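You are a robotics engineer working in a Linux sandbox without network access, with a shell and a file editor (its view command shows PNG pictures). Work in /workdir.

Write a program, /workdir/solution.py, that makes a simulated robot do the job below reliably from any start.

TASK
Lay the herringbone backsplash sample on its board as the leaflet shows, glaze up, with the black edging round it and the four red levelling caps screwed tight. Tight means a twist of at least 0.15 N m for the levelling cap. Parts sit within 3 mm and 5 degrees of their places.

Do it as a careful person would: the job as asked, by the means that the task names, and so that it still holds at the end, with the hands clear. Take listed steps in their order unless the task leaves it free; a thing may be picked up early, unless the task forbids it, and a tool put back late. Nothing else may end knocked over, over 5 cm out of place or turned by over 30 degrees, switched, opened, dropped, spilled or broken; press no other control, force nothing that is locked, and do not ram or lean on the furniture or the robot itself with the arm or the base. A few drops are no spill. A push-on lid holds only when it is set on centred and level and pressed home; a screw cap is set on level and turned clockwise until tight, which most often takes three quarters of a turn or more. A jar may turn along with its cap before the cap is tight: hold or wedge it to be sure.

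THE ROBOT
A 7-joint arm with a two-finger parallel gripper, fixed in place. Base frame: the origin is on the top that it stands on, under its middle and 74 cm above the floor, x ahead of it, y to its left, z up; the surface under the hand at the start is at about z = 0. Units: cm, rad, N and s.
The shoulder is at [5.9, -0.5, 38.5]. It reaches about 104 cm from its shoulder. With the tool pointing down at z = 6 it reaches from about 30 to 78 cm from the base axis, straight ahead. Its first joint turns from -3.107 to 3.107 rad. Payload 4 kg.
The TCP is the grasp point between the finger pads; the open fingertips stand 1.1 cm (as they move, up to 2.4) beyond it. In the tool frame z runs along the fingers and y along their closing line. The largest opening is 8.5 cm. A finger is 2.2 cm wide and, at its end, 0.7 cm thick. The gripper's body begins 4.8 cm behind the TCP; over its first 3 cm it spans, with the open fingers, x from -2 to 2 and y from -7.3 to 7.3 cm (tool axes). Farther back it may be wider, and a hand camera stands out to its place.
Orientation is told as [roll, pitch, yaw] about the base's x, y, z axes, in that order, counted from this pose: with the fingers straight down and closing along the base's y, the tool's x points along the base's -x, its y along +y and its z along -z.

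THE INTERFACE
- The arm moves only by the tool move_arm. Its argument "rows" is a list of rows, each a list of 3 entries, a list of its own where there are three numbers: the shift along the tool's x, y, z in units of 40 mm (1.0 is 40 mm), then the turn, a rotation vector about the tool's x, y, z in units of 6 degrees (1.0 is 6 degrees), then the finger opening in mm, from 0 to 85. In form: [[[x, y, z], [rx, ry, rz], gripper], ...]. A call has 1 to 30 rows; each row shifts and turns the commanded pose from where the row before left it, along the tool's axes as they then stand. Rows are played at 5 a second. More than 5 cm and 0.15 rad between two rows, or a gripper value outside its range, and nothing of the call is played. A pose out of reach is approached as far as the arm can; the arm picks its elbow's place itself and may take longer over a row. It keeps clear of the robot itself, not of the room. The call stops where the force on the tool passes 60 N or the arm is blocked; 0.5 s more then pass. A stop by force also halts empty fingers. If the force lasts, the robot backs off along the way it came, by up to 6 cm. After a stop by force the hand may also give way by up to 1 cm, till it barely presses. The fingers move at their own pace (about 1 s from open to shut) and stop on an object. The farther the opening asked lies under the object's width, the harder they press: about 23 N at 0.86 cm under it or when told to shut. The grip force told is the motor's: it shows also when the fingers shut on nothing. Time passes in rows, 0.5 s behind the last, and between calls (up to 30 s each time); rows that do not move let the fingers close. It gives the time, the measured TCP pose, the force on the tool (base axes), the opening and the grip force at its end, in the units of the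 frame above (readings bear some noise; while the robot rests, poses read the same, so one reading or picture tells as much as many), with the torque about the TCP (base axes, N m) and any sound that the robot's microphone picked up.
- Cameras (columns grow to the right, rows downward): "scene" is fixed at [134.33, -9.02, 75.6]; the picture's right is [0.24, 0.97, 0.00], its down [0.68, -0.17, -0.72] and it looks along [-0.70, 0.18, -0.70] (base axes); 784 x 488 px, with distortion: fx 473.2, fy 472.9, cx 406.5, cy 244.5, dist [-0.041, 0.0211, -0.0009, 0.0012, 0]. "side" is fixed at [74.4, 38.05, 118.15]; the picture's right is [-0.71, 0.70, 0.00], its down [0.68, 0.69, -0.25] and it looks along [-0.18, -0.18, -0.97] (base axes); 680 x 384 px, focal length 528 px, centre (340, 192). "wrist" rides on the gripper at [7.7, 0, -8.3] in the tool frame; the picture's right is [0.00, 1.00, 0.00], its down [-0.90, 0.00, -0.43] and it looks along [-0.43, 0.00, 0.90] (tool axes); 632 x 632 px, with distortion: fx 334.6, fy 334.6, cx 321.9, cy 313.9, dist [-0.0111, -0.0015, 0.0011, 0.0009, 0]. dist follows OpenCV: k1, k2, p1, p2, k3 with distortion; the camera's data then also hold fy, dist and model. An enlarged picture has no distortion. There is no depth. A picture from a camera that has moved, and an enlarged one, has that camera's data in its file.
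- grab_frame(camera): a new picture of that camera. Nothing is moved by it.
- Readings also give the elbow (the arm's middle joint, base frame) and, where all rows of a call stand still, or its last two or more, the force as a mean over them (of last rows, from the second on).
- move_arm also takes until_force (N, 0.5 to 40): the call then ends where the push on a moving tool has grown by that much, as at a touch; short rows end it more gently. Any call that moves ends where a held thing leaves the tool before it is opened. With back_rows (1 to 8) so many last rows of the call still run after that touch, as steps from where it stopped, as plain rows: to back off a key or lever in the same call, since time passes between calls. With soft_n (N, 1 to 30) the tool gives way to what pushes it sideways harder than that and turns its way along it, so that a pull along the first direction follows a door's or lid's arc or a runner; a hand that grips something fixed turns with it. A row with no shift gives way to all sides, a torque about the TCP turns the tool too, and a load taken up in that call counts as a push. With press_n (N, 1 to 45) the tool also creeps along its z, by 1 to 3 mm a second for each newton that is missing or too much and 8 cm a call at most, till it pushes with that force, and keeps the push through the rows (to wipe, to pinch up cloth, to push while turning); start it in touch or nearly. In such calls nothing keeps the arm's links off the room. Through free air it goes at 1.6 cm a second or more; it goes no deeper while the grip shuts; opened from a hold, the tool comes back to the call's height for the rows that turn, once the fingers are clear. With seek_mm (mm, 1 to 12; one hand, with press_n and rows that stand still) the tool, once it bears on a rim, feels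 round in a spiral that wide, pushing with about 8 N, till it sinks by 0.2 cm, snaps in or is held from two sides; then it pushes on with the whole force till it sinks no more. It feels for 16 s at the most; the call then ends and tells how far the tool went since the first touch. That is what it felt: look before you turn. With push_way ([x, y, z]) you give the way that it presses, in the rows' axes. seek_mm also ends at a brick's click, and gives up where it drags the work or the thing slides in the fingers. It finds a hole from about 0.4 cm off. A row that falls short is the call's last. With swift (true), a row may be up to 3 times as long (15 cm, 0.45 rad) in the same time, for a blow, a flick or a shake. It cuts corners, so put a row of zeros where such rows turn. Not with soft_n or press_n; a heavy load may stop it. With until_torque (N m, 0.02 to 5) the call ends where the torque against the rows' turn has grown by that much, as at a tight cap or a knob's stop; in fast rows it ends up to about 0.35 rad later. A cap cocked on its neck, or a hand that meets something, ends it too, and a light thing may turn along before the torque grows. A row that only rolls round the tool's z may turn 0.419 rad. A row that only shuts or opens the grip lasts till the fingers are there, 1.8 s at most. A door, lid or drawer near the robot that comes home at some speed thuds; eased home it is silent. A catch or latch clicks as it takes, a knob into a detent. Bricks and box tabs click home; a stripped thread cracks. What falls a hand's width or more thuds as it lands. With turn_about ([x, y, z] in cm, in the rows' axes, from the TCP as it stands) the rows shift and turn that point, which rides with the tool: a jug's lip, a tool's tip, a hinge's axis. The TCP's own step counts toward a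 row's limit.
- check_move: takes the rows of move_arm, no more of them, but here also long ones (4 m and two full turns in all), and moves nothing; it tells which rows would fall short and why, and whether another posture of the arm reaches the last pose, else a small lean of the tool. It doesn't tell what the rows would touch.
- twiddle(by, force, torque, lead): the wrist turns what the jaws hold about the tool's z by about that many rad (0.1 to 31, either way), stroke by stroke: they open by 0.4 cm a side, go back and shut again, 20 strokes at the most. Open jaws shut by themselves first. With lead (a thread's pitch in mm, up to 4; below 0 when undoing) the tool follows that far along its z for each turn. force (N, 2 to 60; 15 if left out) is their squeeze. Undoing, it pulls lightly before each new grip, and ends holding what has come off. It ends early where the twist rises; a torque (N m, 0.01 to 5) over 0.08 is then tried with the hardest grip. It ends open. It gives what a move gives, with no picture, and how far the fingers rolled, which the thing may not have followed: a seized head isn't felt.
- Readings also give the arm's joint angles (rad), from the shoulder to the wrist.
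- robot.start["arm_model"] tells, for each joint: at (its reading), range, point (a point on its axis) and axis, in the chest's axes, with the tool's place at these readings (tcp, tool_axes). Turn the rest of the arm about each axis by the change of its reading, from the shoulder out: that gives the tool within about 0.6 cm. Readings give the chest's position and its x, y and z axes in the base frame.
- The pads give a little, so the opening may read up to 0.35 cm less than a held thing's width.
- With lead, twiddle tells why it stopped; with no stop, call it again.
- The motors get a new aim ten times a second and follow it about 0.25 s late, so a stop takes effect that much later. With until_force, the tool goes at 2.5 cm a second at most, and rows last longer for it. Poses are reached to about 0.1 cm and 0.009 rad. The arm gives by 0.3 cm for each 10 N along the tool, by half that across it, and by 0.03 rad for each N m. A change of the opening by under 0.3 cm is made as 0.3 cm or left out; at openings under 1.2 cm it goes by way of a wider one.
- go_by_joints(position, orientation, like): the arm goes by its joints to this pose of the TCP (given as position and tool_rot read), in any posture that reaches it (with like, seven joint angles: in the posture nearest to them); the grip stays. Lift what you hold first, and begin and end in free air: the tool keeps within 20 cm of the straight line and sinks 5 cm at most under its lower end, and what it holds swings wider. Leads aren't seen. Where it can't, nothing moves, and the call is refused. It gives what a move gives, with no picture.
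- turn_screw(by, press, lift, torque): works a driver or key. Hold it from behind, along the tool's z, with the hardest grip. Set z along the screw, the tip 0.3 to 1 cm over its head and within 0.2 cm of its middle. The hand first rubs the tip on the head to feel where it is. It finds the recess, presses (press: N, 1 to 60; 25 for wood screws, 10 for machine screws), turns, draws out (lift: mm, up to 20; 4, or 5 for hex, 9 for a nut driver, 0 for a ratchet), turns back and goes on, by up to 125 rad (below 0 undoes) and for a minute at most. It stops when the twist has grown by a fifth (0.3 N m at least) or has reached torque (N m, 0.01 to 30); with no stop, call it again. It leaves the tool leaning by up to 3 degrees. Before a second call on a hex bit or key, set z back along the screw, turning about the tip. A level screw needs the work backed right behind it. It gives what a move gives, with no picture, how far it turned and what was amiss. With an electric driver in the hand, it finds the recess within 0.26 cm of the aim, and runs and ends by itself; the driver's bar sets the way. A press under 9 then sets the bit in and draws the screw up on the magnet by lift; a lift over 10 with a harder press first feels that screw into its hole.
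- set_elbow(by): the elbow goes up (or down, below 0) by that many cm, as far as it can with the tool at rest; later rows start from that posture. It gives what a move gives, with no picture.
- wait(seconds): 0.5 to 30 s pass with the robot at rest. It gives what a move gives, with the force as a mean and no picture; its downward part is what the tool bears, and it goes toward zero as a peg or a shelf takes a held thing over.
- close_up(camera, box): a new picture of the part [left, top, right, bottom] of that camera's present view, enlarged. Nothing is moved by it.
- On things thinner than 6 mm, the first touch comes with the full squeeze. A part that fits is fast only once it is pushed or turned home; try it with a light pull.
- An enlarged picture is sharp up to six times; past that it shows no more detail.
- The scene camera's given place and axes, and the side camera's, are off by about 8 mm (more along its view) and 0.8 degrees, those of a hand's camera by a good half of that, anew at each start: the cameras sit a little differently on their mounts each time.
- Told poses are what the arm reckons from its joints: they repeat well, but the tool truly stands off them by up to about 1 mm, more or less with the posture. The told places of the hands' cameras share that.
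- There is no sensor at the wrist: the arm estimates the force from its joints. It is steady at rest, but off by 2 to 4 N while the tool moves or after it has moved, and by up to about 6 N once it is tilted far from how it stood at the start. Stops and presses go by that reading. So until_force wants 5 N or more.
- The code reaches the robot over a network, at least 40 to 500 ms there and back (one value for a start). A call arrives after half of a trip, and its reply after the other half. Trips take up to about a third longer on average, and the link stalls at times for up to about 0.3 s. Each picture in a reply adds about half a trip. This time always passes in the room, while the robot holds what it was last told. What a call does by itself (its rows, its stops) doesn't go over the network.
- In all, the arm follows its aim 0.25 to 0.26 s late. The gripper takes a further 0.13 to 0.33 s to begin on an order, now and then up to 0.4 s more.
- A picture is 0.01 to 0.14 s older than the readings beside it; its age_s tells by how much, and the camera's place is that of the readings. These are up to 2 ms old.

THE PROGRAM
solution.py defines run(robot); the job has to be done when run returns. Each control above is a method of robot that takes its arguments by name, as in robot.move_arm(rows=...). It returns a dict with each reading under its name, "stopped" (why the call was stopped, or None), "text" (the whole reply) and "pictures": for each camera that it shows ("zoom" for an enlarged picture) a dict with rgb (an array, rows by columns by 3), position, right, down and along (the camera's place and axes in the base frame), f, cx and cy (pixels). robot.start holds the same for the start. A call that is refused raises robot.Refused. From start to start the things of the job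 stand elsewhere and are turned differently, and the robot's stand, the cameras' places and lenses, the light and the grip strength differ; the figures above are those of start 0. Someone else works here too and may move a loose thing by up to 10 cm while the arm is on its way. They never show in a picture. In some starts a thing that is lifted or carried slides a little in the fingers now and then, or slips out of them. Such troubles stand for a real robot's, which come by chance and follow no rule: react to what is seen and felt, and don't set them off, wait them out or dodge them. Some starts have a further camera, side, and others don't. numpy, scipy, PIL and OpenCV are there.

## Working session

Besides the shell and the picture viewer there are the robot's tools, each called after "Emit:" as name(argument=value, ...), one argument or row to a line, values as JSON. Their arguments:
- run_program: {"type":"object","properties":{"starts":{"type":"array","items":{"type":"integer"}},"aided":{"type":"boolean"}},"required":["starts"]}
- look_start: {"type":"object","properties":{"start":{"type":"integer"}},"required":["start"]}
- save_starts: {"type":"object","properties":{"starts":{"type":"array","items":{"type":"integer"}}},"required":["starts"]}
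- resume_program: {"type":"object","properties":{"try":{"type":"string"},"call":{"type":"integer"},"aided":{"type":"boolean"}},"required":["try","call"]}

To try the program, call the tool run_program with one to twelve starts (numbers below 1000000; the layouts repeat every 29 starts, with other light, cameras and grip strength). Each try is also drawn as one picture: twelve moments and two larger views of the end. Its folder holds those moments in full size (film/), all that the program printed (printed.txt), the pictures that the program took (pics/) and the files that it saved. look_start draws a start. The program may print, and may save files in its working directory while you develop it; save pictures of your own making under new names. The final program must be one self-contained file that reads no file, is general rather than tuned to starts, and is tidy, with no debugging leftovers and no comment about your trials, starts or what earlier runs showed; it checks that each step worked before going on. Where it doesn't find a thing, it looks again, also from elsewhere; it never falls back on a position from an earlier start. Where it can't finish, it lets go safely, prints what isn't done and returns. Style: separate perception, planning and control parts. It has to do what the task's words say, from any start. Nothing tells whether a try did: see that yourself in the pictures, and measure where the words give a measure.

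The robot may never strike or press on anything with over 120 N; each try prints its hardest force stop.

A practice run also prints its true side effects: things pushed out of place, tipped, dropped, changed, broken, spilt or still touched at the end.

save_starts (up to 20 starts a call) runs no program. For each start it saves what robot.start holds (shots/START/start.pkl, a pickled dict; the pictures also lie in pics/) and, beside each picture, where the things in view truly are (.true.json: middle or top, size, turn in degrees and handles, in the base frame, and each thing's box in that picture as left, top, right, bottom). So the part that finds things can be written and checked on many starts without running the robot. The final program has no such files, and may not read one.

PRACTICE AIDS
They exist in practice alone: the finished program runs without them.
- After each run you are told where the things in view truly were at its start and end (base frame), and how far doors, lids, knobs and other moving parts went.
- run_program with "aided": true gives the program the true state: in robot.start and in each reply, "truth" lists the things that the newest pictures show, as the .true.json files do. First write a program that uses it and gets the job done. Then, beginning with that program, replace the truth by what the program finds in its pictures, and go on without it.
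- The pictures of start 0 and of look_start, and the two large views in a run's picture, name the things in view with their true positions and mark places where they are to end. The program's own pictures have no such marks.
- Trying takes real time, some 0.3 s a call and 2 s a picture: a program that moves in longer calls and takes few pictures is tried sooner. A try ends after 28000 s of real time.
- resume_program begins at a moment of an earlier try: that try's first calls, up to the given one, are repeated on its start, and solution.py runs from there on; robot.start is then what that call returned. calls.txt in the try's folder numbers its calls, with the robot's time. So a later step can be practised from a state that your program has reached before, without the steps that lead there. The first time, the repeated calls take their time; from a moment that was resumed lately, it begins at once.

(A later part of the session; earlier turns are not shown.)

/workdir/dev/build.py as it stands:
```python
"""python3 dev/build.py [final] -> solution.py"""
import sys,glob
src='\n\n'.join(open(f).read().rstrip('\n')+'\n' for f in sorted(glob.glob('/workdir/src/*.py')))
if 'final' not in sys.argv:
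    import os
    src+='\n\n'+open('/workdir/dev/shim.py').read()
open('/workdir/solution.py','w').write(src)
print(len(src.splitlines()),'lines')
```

```bash
cd /workdir && sed -n 1900,2397p solution.py
```

```text
SURVEY_HEIGHT = 42.0
SURVEY = ((-65, 38, 0.2), (-40, 50, 0.5), (-20, 38, 0.2), (0, 50, 0.5), (15, 38, 0.2), (35, 50, 0.5),
          (50, 38, 0.2), (65, 50, 0.5), (75, 38, 0.2))  # azimuth in degrees, radius, pitch
OVERVIEW_DISTANCE = 30.0
CALIBRATION_VIEWS = ((19, -1.3, 0), (22, 0, -10), (22, 0, 10), (24, 1.3, 0))  # distance, turn, place along the board
ATTEMPTS = 24  # for one place; a look and a move count one each
NUDGES = 6  # rounds for one edging
# How far below and above its height the top of a seated part may be felt. An edging on its side is 0.1 lower.
SEATED = {"tile": (-0.3, 0.18), "edging": (-0.09, 0.08), "cap": (-0.3, 0.18)}


class Job:
    """Does the leaflet's steps: for each part it looks, plans, acts and checks."""

    def __init__(self, robot):
        self.arm, self.linkage = Arm(robot), Linkage(robot.start)
        self.scene = self.planner = None
        self.sweep_shifts = itertools.cycle((0, 8, 16))  # degrees, so that each sweep looks from elsewhere
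        self.load = None  # the kind of the part in the hand, and its frame in the tool's
        self.rim_error = None  # from the board's frame to the one that its rim gives in the overview
        self.touch_errors = [0.0]  # how much too high the arm reckoned the top of each seated tile

    # ---------------------------------------------------------------------------------- getting about

    def lift(self):
        """Goes straight up till the fingers, and what they hold, are above all parts."""
        arm = self.arm
        lowest = min(lowest_finger(arm.aim, 0), lowest_finger(arm.aim, arm.width))
        if self.load:
            kind, frame = self.load
            lowest = heights(kind, arm.aim * frame).min()
        missing = self.scene.travel_height() - lowest
        if missing > 0.3:
            arm.move(raised(arm.aim, missing), stride=1.2)

    def travel(self, goal):
        self.lift()
        way = self.planner.route(self.arm.aim, goal, self.arm.width, self.load)
        if way is None:
            raise Hindered("no free way was found")
        self.arm.move(*way, stride=3.0 if self.load else 4.5)

    def high_pose(self, azimuth, radius, pitch):
        """A pose above all things, with the hand leaning outward."""
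        point = self.linkage.shoulder * [1, 1, 0] + radius * direction(azimuth) + SURVEY_HEIGHT * UP
        return hand_pose(point, azimuth, pitch)

    def straighten(self):
        """Goes up, and there takes the usual posture by the joints."""
        x, y, _, heading, pitch, _ = coordinates(self.arm.aim)
        azimuth = np.arctan2(y, x)
        pose = self.high_pose(np.clip(azimuth, -1.2, 1.2), 50, 0.5)
        with suppress(Hindered):
            self.travel(hand_pose(pose.origin, heading - azimuth + np.clip(azimuth, -1.2, 1.2), min(pitch, 0.5)))
        if self.arm.aim.origin[2] < SURVEY_HEIGHT - 8:
            self.arm.move(raised(self.arm.aim, SURVEY_HEIGHT - 8 - self.arm.aim.origin[2]))
        self.arm.swing(pose, self.linkage.posture(pose))

    def look(self):
        return self.arm.look().without(stand_corners(self.scene.leaflet))

    def look_at(self, point, distance, near):
        pose = self.planner.viewpoint(point, distance, near, self.arm.mount)
        if pose is None:
            raise Hindered("no viewpoint was found")
        if self.arm.is_contorted and not self.load:
            self.straighten()
        self.travel(pose)
        self.arm.raise_elbow()
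        if self.load:
            return self.without_load(self.look())
        self.arm.set_fingers(WIDEST)
        return self.look()

    def look_at_part(self, part, near, stretch=1.0):
        return self.look_at(part.frame(UP * part.kind.height), stretch * max(20, 1.2 * part.kind.length), near)

    def look_at_board(self, distance=OVERVIEW_DISTANCE, turn=0.0, along=0.0):
        middle = self.scene.board([*RIM_MIDDLE, 0])
        near = hand_pose(middle, np.arctan2(middle[1], middle[0]) + turn)
        return self.look_at(middle + along * self.scene.board.axes[:, 0], distance, near)

    def without_load(self, view):
        kind, frame = self.load
        return view.without((view.tool * frame)(part_corners(kind, 0.5)))

    # ---------------------------------------------------------------------------------- finding things

    def sweep(self, shift):
        """Wrist views from high up, near and far in turn, all round the arm's front."""
        arm, views = self.arm, []
        poses = [self.high_pose(np.radians(degrees - shift), radius, pitch) for degrees, radius, pitch in SURVEY]
        if self.scene is None:
            arm.move(raised(arm.aim, SURVEY_HEIGHT - arm.aim.origin[2]))
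        for pose in poses[::-1] if arm.aim.origin[1] > 0 else poses:
            try:
                if self.scene:
                    self.travel(pose)
                    arm.set_fingers(WIDEST)
                else:
                    arm.swing(pose, self.linkage.posture(pose))
            except Hindered:
                continue
            views.append(arm.look())
        return views

    def survey(self):
        """Finds the board and the leaflet, calibrates the wrist camera on the board, and finds the parts."""
        views = []
        for _ in range(3):
            views += self.sweep(next(self.sweep_shifts))
            room = self.arm.look_from_room()
            board = find_board(views) or find_board([room])
            leaflet = board and find_leaflet([*views, room], board)
            if leaflet:
                break
        else:
            raise Hindered("the board and its leaflet were not found")
        self.scene = Scene(board, leaflet)
        self.planner = Planner(self.linkage, self.scene)
        self.calibrate(views)
        self.scene.leaflet = find_leaflet(views, self.scene.board) or leaflet
        self.take_stock(views)

    def calibrate(self, far_views):
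        """The far views help the first try alone, since the board may have been shifted after them."""
        arm, scene = self.arm, self.scene
        for more, earlier in ((0, far_views), (3, []), (6, [])):
            views = [self.look_at_board(distance + more, turn, along) for distance, turn, along in CALIBRATION_VIEWS]
            overview = self.look_at_board()
            scene.board = find_board([overview]) or scene.board
            error, board, agreeing = calibrate([*views, overview, *earlier], scene.board)
            for view in (overview, *far_views):
                view.camera = view.told.nudged(error)
            if agreeing >= 60 and board_is_at(overview, board):
                arm.camera_error, scene.board = error, board
                self.rim_error = board.inverse() * fit_board(overview, board, 0.2).frame
                return
        raise Hindered("the spacers on the board could not be made out")

    def take_stock(self, views):
        scene = self.scene
        views = [view.without(stand_corners(scene.leaflet)) for view in views]
        strays = [replace(part, failures=0) for part in scene.loose if part.astray]
        found = [part for part in find_parts(views, scene.board)
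                 if not any(stray.kind is part.kind and overlaps(stray, part) for stray in strays)]
        found = strays + sorted(found, key=lambda part: -part.score)
        scene.loose = [part for index, part in enumerate(found)
                       if sum(other.kind is part.kind for other in found[:index]) < scene.wanted(part.kind)
                       or part.score > 1.7]
        scene.table = Table(views, scene.board, scene.leaflet, scene.loose)

    def search(self, kind, *spots):
        """Looks over the whole table anew; if a part still lacks, it may lie at one of the spots or on the board."""
        scene = self.scene
        self.take_stock(self.sweep(next(self.sweep_shifts)))
        for spot in (*spots, *scene.board([(-8, 1, BED), (8, 1, BED)])):
            if scene.lacks(kind):
                scene.loose.append(Part(kind, Frame.level(*spot), astray=True))
                self.trace(scene.loose[-1], self.arm.aim)

    def follow_board(self):
        """Measures the board anew, as it may have been shifted. Gives the view of it."""
        scene = self.scene
        for stretch in (1.0, 1.6, 1.0, 2.0, 1.0):
            view = self.look_at_board(stretch * OVERVIEW_DISTANCE)
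            fit = fit_board(view, scene.board, 0.5)
            if fit.support > 0.7 and stretch == 1:
                scene.move_board(fit_board(view, fit.frame, 0.2).frame * self.rim_error.inverse())
                return view
            scene.move_board(find_board([view], scene.board) or scene.board)
        raise Hindered("the board was lost from sight")

    def measure(self, part, near):
        """Measures a loose part from close by, and its neighbours. Tells whether it was found."""
        part.score, (_, _, _, heading, pitch, _) = 0.0, coordinates(near)
        for stretch, turn in ((1.0, 0), (1.2, 1.0), (1.8, -0.5)):
            self.update(self.look_at_part(part, hand_pose(near.origin, heading + turn, pitch), stretch))
            if part.score or part not in self.scene.loose:
                return part in self.scene.loose
        self.scene.loose.remove(part)
        return False

    def update(self, view):
        """Brings the parts on the table in line with a view."""
        scene = self.scene
        for part in [part for part in scene.loose if not part.astray]:
            fit = fit_resting(view, part.kind, part.frame, 1.0)
            fit = fit_resting(view, part.kind, fit.frame, 0.2)
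            if (fit.sighted > 0.75 and fit.support > 0.55
                    and (part.kind.shape != "edging" or is_edging(view, part.kind, fit.frame))):
                part.frame, part.score = fit.frame, fit.support
                if part.kind.colour == "white" and tile_colour(view, part.kind, part.frame) == "green":
                    part.kind = GREEN if part.kind is WHITE else GREEN_HALF
            elif fit.sighted > 0.9:
                part.score = 0.0
        shapes = {place.kind.shape for place in PLACES if scene.lacks(place.kind)}
        for part in find_parts([view], scene.board, sorted(shapes)):
            there = [known for known in scene.loose if overlaps(part, known)]
            if not any(known.score for known in there):
                scene.loose = [known for known in scene.loose if known not in there] + [part]

    def trace(self, part, near):
        """Looks from two sides for a part that has gone astray. Tells whether it was found."""
        scene, heading = self.scene, coordinates(near)[3]
        known = [other for other in (*scene.loose, *scene.laid.values()) if other is not part]
        for stretch, turns in ((1.2, (0, 1.2)), (1.6, (-1.2, 0.6))):
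            views = [self.look_at_part(part, hand_pose(near.origin, heading + turn), stretch) for turn in turns]
            frame = find_stray(views, part.kind, part.frame.origin, known, scene.board)
            if frame:
                part.frame = settled(part.kind, frame)
                slot = scene.slot_under(part)
                if slot:
                    part.frame = place_frame(scene.board, slot)
                on_table = part.frame.origin[2] == 0
                if part.kind.shape == "edging":
                    part.roll = self.measure_roll(part) if on_table else None
                if on_table and not part.is_toppled:
                    part.astray = False
                    self.update(views[-1])
                return part in scene.loose
        scene.loose.remove(part)
        return False

    def measure_roll(self, edging):
        """Looks along an edging at each of its ends."""
        views, half = [], edging.kind.length / 2
        for sign, turn in ((-1, 0), (1, np.pi)):
            inward = edging.frame([sign * (half - 9), 0, 0])
            self.look_at(inward, 19, hand_pose(inward, edging.frame.angle + turn))
            views.append(self.arm.look_closely(edging.frame([sign * half, 0, 1])))
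        return edging_roll(views, edging)

    # ------------------------------------------------------------------------------------ moving parts

    def slide(self, move):
        """Drags a tile over the table with the fingertips on its glaze."""
        arm, first = self.arm, move.track[0]
        self.travel(raised(first, self.scene.travel_height() - move.part.kind.height))
        arm.set_fingers(move.opening)
        if not arm.feel(raised(first, -1.5)) or abs(arm.pose.origin[2] - first.origin[2]) > 0.6:
            raise Hindered("the fingers did not come down on the tile")
        sag = arm.aim.origin[2] - first.origin[2]
        move.part.frame = move.goal
        arm.drag(*(raised(pose, sag) for pose in move.track[1:]))

    def pick(self, move):
        arm, part, pose = self.arm, move.part, move.first_pose
        self.travel(self.scene.above(pose, part))
        arm.set_fingers(move.opening)
        arm.feel(raised(pose, -0.4 if self.scene.slot_under(part) else 0))  # in a slot, as deep as the rim allows
        if arm.pose.origin[2] > pose.origin[2] + 0.2:
            raise Hindered("the fingers met something beside the part")
        along, _, deeper = pose.local(arm.aim.origin)
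        if self.scene.is_on_stud(part):
            arm.unscrew(part)
        else:
            arm.grip(part)
        rolled = feels_rolled(part, move.hold, arm.width)
        if rolled or not arm.holds(part):
            part.astray |= rolled
            arm.set_fingers(move.opening)
            raise Hindered("the part did not lie between the fingers as it should")
        self.scene.loose.remove(part)
        self.load = part.kind, squared(move.hold).nudged([along, 0, deeper, 0, 0, 0]).inverse()

    def carry(self, move):
        """Takes a part to its goal. If that fails, the part is put back, or noted where it fell."""
        self.pick(move)
        try:
            self.hover(move)
            self.set_down(move)
        except TROUBLES:
            self.put_back(move.part)
            raise
        part = Part(move.part.kind, move.goal, astray=move.part.astray and not move.place)
        if move.place:
            self.check(part, move.place)
        else:
            self.scene.loose.append(part)

    def over_goal(self, move, underside):
        """The tool's pose with the held part's underside that high over its goal, and a little off the studs."""
        pose = move.goal * self.load[1].inverse()
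        dodge = self.scene.board.axes @ away_from_studs(move.place) if move.place else np.zeros(3)
        rise = underside - heights(move.part.kind, move.goal).min()
        return Frame(pose.axes, pose.origin + 0.3 * dodge + rise * UP)

    def hover(self, move):
        """Brings the part over its goal, and sees how it lies in the hand and whether the board is still there."""
        scene, kind = self.scene, move.part.kind
        for looked_for_board in (False, True):
            self.travel(self.over_goal(move, scene.travel_height()))
            if not self.arm.holds(move.part):
                raise Hindered("the part slipped out")
            if not move.place:
                return
            view = self.look()
            if kind.shape != "edging":
                self.load = kind, view.tool.inverse() * fit_held(view, kind, view.tool * self.load[1])
            if looked_for_board or board_is_at(self.without_load(view), scene.board):
                return
            goal_on_board = scene.board.inverse() * move.goal
            self.follow_board()
            move.goal = scene.board * goal_on_board

    def set_down(self, move):
        arm, kind = self.arm, move.part.kind
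        pose = release_pose(move, self.load[1].inverse())
        arm.move(self.over_goal(move, self.scene.travel_height() - 0.3))
        if not move.place:
            arm.feel(raised(pose, 0.5), raised(pose, -0.25 if is_askew(move.hold) else 0.05), stride=0.35)
        elif kind is CAP:
            arm.feel(pose, stride=0.25)
            if arm.holds(move.part) and arm.pose.origin[2] > pose.origin[2] + 1.1:
                arm.seek()
        else:
            touched = arm.feel(self.over_goal(move, 3.5), raised(pose, 0.6), pose, stride=0.35)
            if kind.shape == "edging" and not touched:
                arm.settle(pose, self.load[1](np.outer((-0.5, 0.5), (kind.length, 0, 0))))
        if not arm.holds(move.part):
            raise Hindered("the part slipped out")
        if arm.pose.origin[2] > pose.origin[2] + (1.1 if kind is CAP else 0.7):
            raise Hindered("the part met something above its goal")
        self.load = None
        if move.place and kind is CAP:
            if not arm.screw_tight():
                raise Hindered("the cap did not come tight")
        elif is_askew(move.hold):  # the lower finger draws back from under the edging's raised side
            arm.set_fingers(arm.width + 0.5)
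            arm.move(Frame.level(*arm.aim.axes[:2, 2] * -2.5, 0.3) * arm.aim, stride=0.4)
        else:
            if move.place and kind.shape == "edging":  # the fingers keep it from rolling over as it drops
                arm.set_fingers(kind.width + 0.32)
            arm.set_fingers(move.part.grip_width + (1.4 if kind is CAP else 0.8))

    def put_back(self, part):
        """Sets a held part down where it came from, or else right here; it has to be looked for afterward."""
        arm = self.arm
        frame = self.load[1] if self.load else part.frame
        if self.load and arm.holds(part):
            pose = part.frame * frame.inverse()
            with suppress(Hindered):
                self.travel(self.scene.above(pose, part))
            arm.feel(raised(arm.aim, pose.origin[2] - arm.aim.origin[2]))
        x, y, _ = (arm.pose * frame).origin if self.load else arm.pose.origin
        self.load = None
        self.scene.loose.append(Part(part.kind, Frame.level(x, y, BED), astray=True))
        arm.set_fingers(max(arm.width, part.grip_width) + 0.8)

    # ---------------------------------------------------------------------------------------- checking

    def touch(self, part, place, along=0.0):
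        """Sets the fingertips on a part. Gives how far its top stands above where it should be."""
        arm, opening = self.arm, 2.4 if part.kind.shape == "tile" else 0.0
        top = place_frame(self.scene.board, place).origin[2] + part.kind.height
        point = part.frame([along * part.kind.length, 0, 0]) * [1, 1, 0] + top * UP
        pose = self.planner.touching(point, part.frame.angle, opening, arm.aim)
        if pose is None:
            raise Hindered("the part could not be touched")
        for _ in range(2):  # the force reading is rough, so a touch that comes early is tried again
            self.travel(raised(pose, max(self.scene.travel_height(), top + 1.5) - top))
            arm.set_fingers(opening)
            arm.feel(raised(pose, 1.0), raised(pose, -0.7), stride=0.3)
            rise = arm.pose.origin[2] - pose.origin[2] - np.median(self.touch_errors)
            if rise < SEATED[part.kind.shape][1]:
                break
        return rise

    def check(self, part, place):
        """Feels whether a part sits in its place. An edging that rests on the rim or tilts is nudged into its slot."""
        scene, shape, high = self.scene, part.kind.shape, None
        (lowest, highest), spots = SEATED[shape], (-0.33, 0.33) if shape == "edging" else (0.0,)
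        scene.laid[place] = part
        try:
            for nudges_left in range(NUDGES, -1, -1):
                rises = [self.touch(part, place, along) for along in spots]
                if lowest < np.mean(rises) and max(rises) < highest:
                    if shape == "tile":
                        self.touch_errors.append(rises[0] + np.median(self.touch_errors))
                    return
                if shape != "edging" or np.mean(rises) <= lowest or max(rises) > 1.8 or not nudges_left:
                    raise Hindered("the part does not sit in its place")
                high = spots[np.argmax([rise - 0.1 * (spot == high) for spot, rise in zip(spots, rises)])]
                steps = edging_nudges(-np.sign(high) * part.frame.axes[:, 0], towards(scene.board, part.frame))
                self.nudge(part, place, steps, high)
        except Hindered:
            scene.loose.append(replace(scene.laid.pop(place), astray=True, failures=min(part.failures + 1, 3)))
            raise

    def nudge(self, part, place, steps, along=0.0):
        """Presses on a part and drags it step by step till it sinks into its place."""
        arm, rise = self.arm, self.touch(part, place, along)
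        seated = arm.pose.origin[2] - rise + SEATED[part.kind.shape][1]
        for step in steps:
            if arm.pose.origin[2] < seated:
                break
            arm.drag(step * arm.aim)
        self.follow_board()

    def inspect(self):
        """Looks over the laid parts; one that is in doubt is looked at closely, and taken up again if it is amiss."""
        scene, view = self.scene, self.follow_board()
        clamped = any(place.kind is CAP for place in scene.laid)
        for place, part in list(scene.laid.items()):
            if clamped and part.kind.shape == "tile":
                continue
            if not is_in_place(view, part) and not is_in_place(self.look_at_part(part, self.arm.aim), part):
                with suppress(Hindered):
                    self.check(part, place)

    # --------------------------------------------------------------------------------------- the steps

    def act(self, move):
        if move.track:
            self.slide(move)
        elif move.hold is None:
            if move.nudges:
                self.nudge(move.part, move.place, move.nudges)
            self.scene.loose.remove(move.part)
            frame = place_frame(self.scene.board, move.place)
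            self.check(Part(move.part.kind, frame, failures=move.part.failures), move.place)
        else:
            self.carry(move)

    def attempt(self, move):
        """Acts, and keeps count of failures: a part that resists twice may not lie as it seems to."""
        try:
            self.act(move)
            move.part.failures = 0
        except Hindered:
            move.part.failures += 1
            move.part.astray |= move.part.failures > 1
            raise

    def lay(self, place):
        """Brings a part to the place. Each part is measured right before it is moved."""
        scene, measured, trouble = self.scene, [], "too many attempts were needed"
        for _ in range(ATTEMPTS):
            try:
                stray = next((part for part in scene.loose if part.astray and part not in measured), None)
                move = None if stray else self.planner.next_move(place)
                if stray:
                    if self.trace(stray, self.arm.aim):
                        measured.append(stray)
                    else:
                        self.search(stray.kind, stray.frame.origin)
                elif move is None:
                    measured, trouble = [], "no part was found that could be brought there"
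                    self.search(place.kind)
                elif move.part not in measured:
                    measured += [move.part] * self.measure(move.part, move.first_pose)
                else:
                    measured = []
                    self.attempt(move)
            except TROUBLES as hindrance:
                trouble = str(hindrance)
            if place in scene.laid:
                return
        raise Hindered(f"{place}: {trouble}")

    def work(self):
        """Lays the parts step by step, and looks the board over after each step and after each cap."""
        stages = [*LEAFLET_STEPS[:-1], *((place,) for place in LEAFLET_STEPS[-1])]
        for count in range(1, len(stages) + 1):
            due = list(itertools.chain(*stages[:count]))
            for _ in range(3):
                for place in due:
                    if place not in self.scene.laid:
                        self.lay(place)
                self.inspect()
                if all(place in self.scene.laid for place in due):
                    break
            else:
                raise Hindered("the parts did not stay in their places")

    def withdraw(self):
        """Takes the open hand up and away from the work."""
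        if self.scene:
            with suppress(*TROUBLES):
                self.arm.set_fingers(self.arm.width + 0.8)
                self.lift()
                self.look_at_board()

    def undone(self):
        return [place for place in PLACES if self.scene is None or place not in self.scene.laid]


def run(robot):
    job = Job(robot)
    try:
        job.survey()
        job.work()
    except TROUBLES as trouble:
        print(f"Stopped: {trouble}")
    job.withdraw()
    for place in job.undone():
        print(f"Not done: {place}")
```

```bash
cd /workdir && head -5 runs/059_start3049/calls.txt | cut -c1-300; grep -i twiddle runs/059_start3049/calls.txt | cut -c1-400 | head -20; for d in runs/059_*; do echo $d $(grep -ci "left the tool" $d/calls.txt) $(grep -ci "thud" $d/calls.txt) $(grep -ci "crack" $d/calls.txt); done
```

```text
1 1.4 s move_arm
2 8.4 s go_by_joints
3 8.6 s grab_frame
4 10.9 s go_by_joints
5 11.1 s grab_frame
412 784.4 s twiddle
413 825.3 s twiddle
414 839.0 s twiddle
415 851.2 s twiddle
436 938.1 s twiddle
437 979.5 s twiddle
438 993.2 s twiddle
439 1005.4 s twiddle
460 1096.8 s twiddle
461 1160.1 s twiddle
462 1172.5 s twiddle
463 1185.1 s twiddle
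518 1334.8 s twiddle
519 1384.9 s twiddle
520 1397.6 s twiddle
521 1410.0 s twiddle
runs/059_start3049 0 0 0
runs/059_start3050 0 0 0
runs/059_start3051 0 0 0
runs/059_start3052 0 0 0
runs/059_start3053 0 0 0
runs/059_start3054 0 0 0
runs/059_start3055 0 0 0
runs/059_start3056 0 0 0
runs/059_start3057 0 0 0
runs/059_start3058 0 0 0
```

View /workdir/runs/059_start3053/film.png

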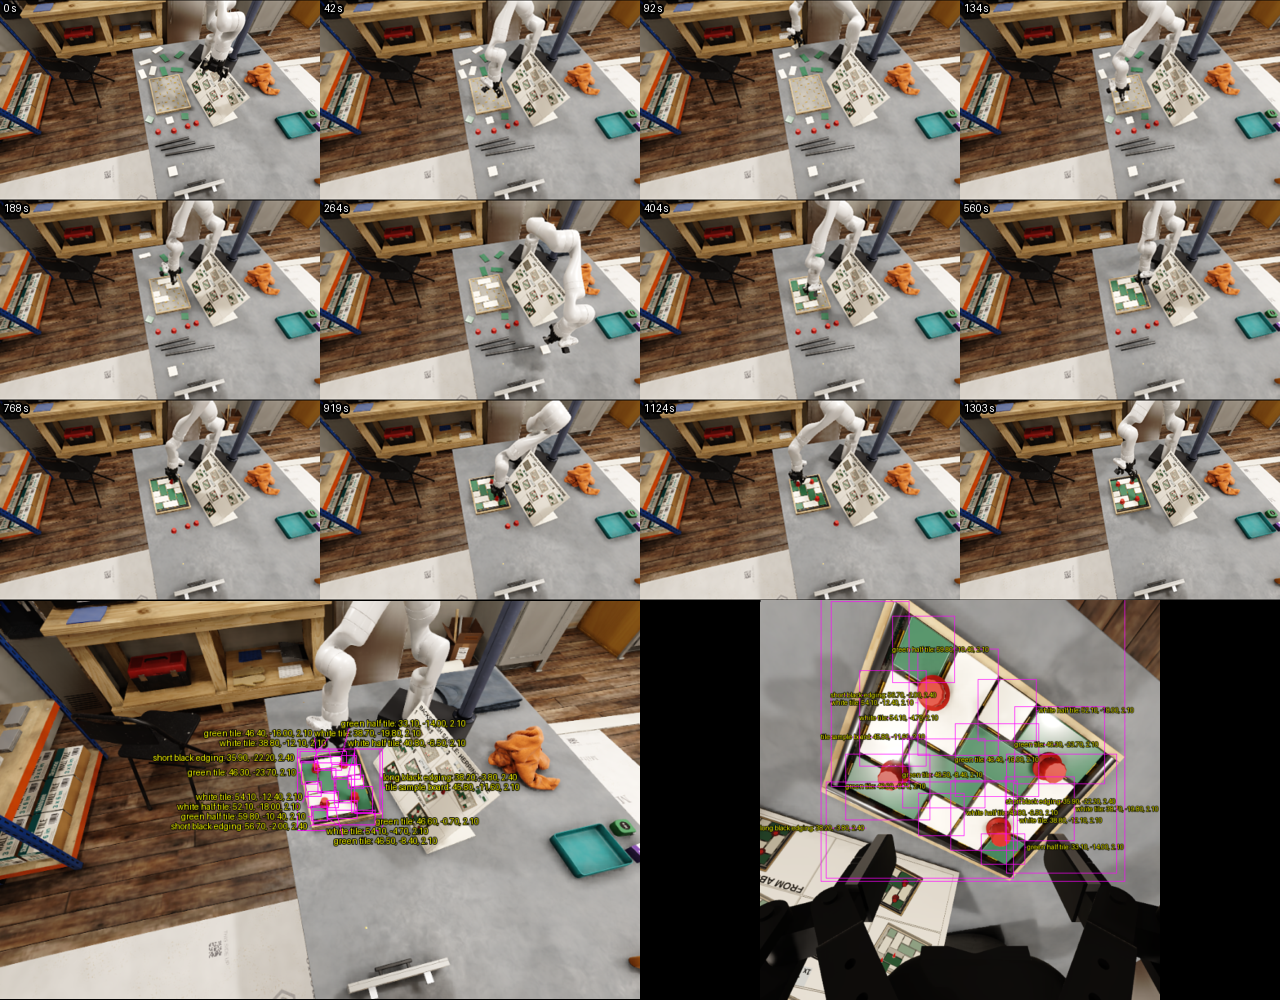

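```bash
cd /workdir
python3 dev/build.py
```

```text
2478 lines
```

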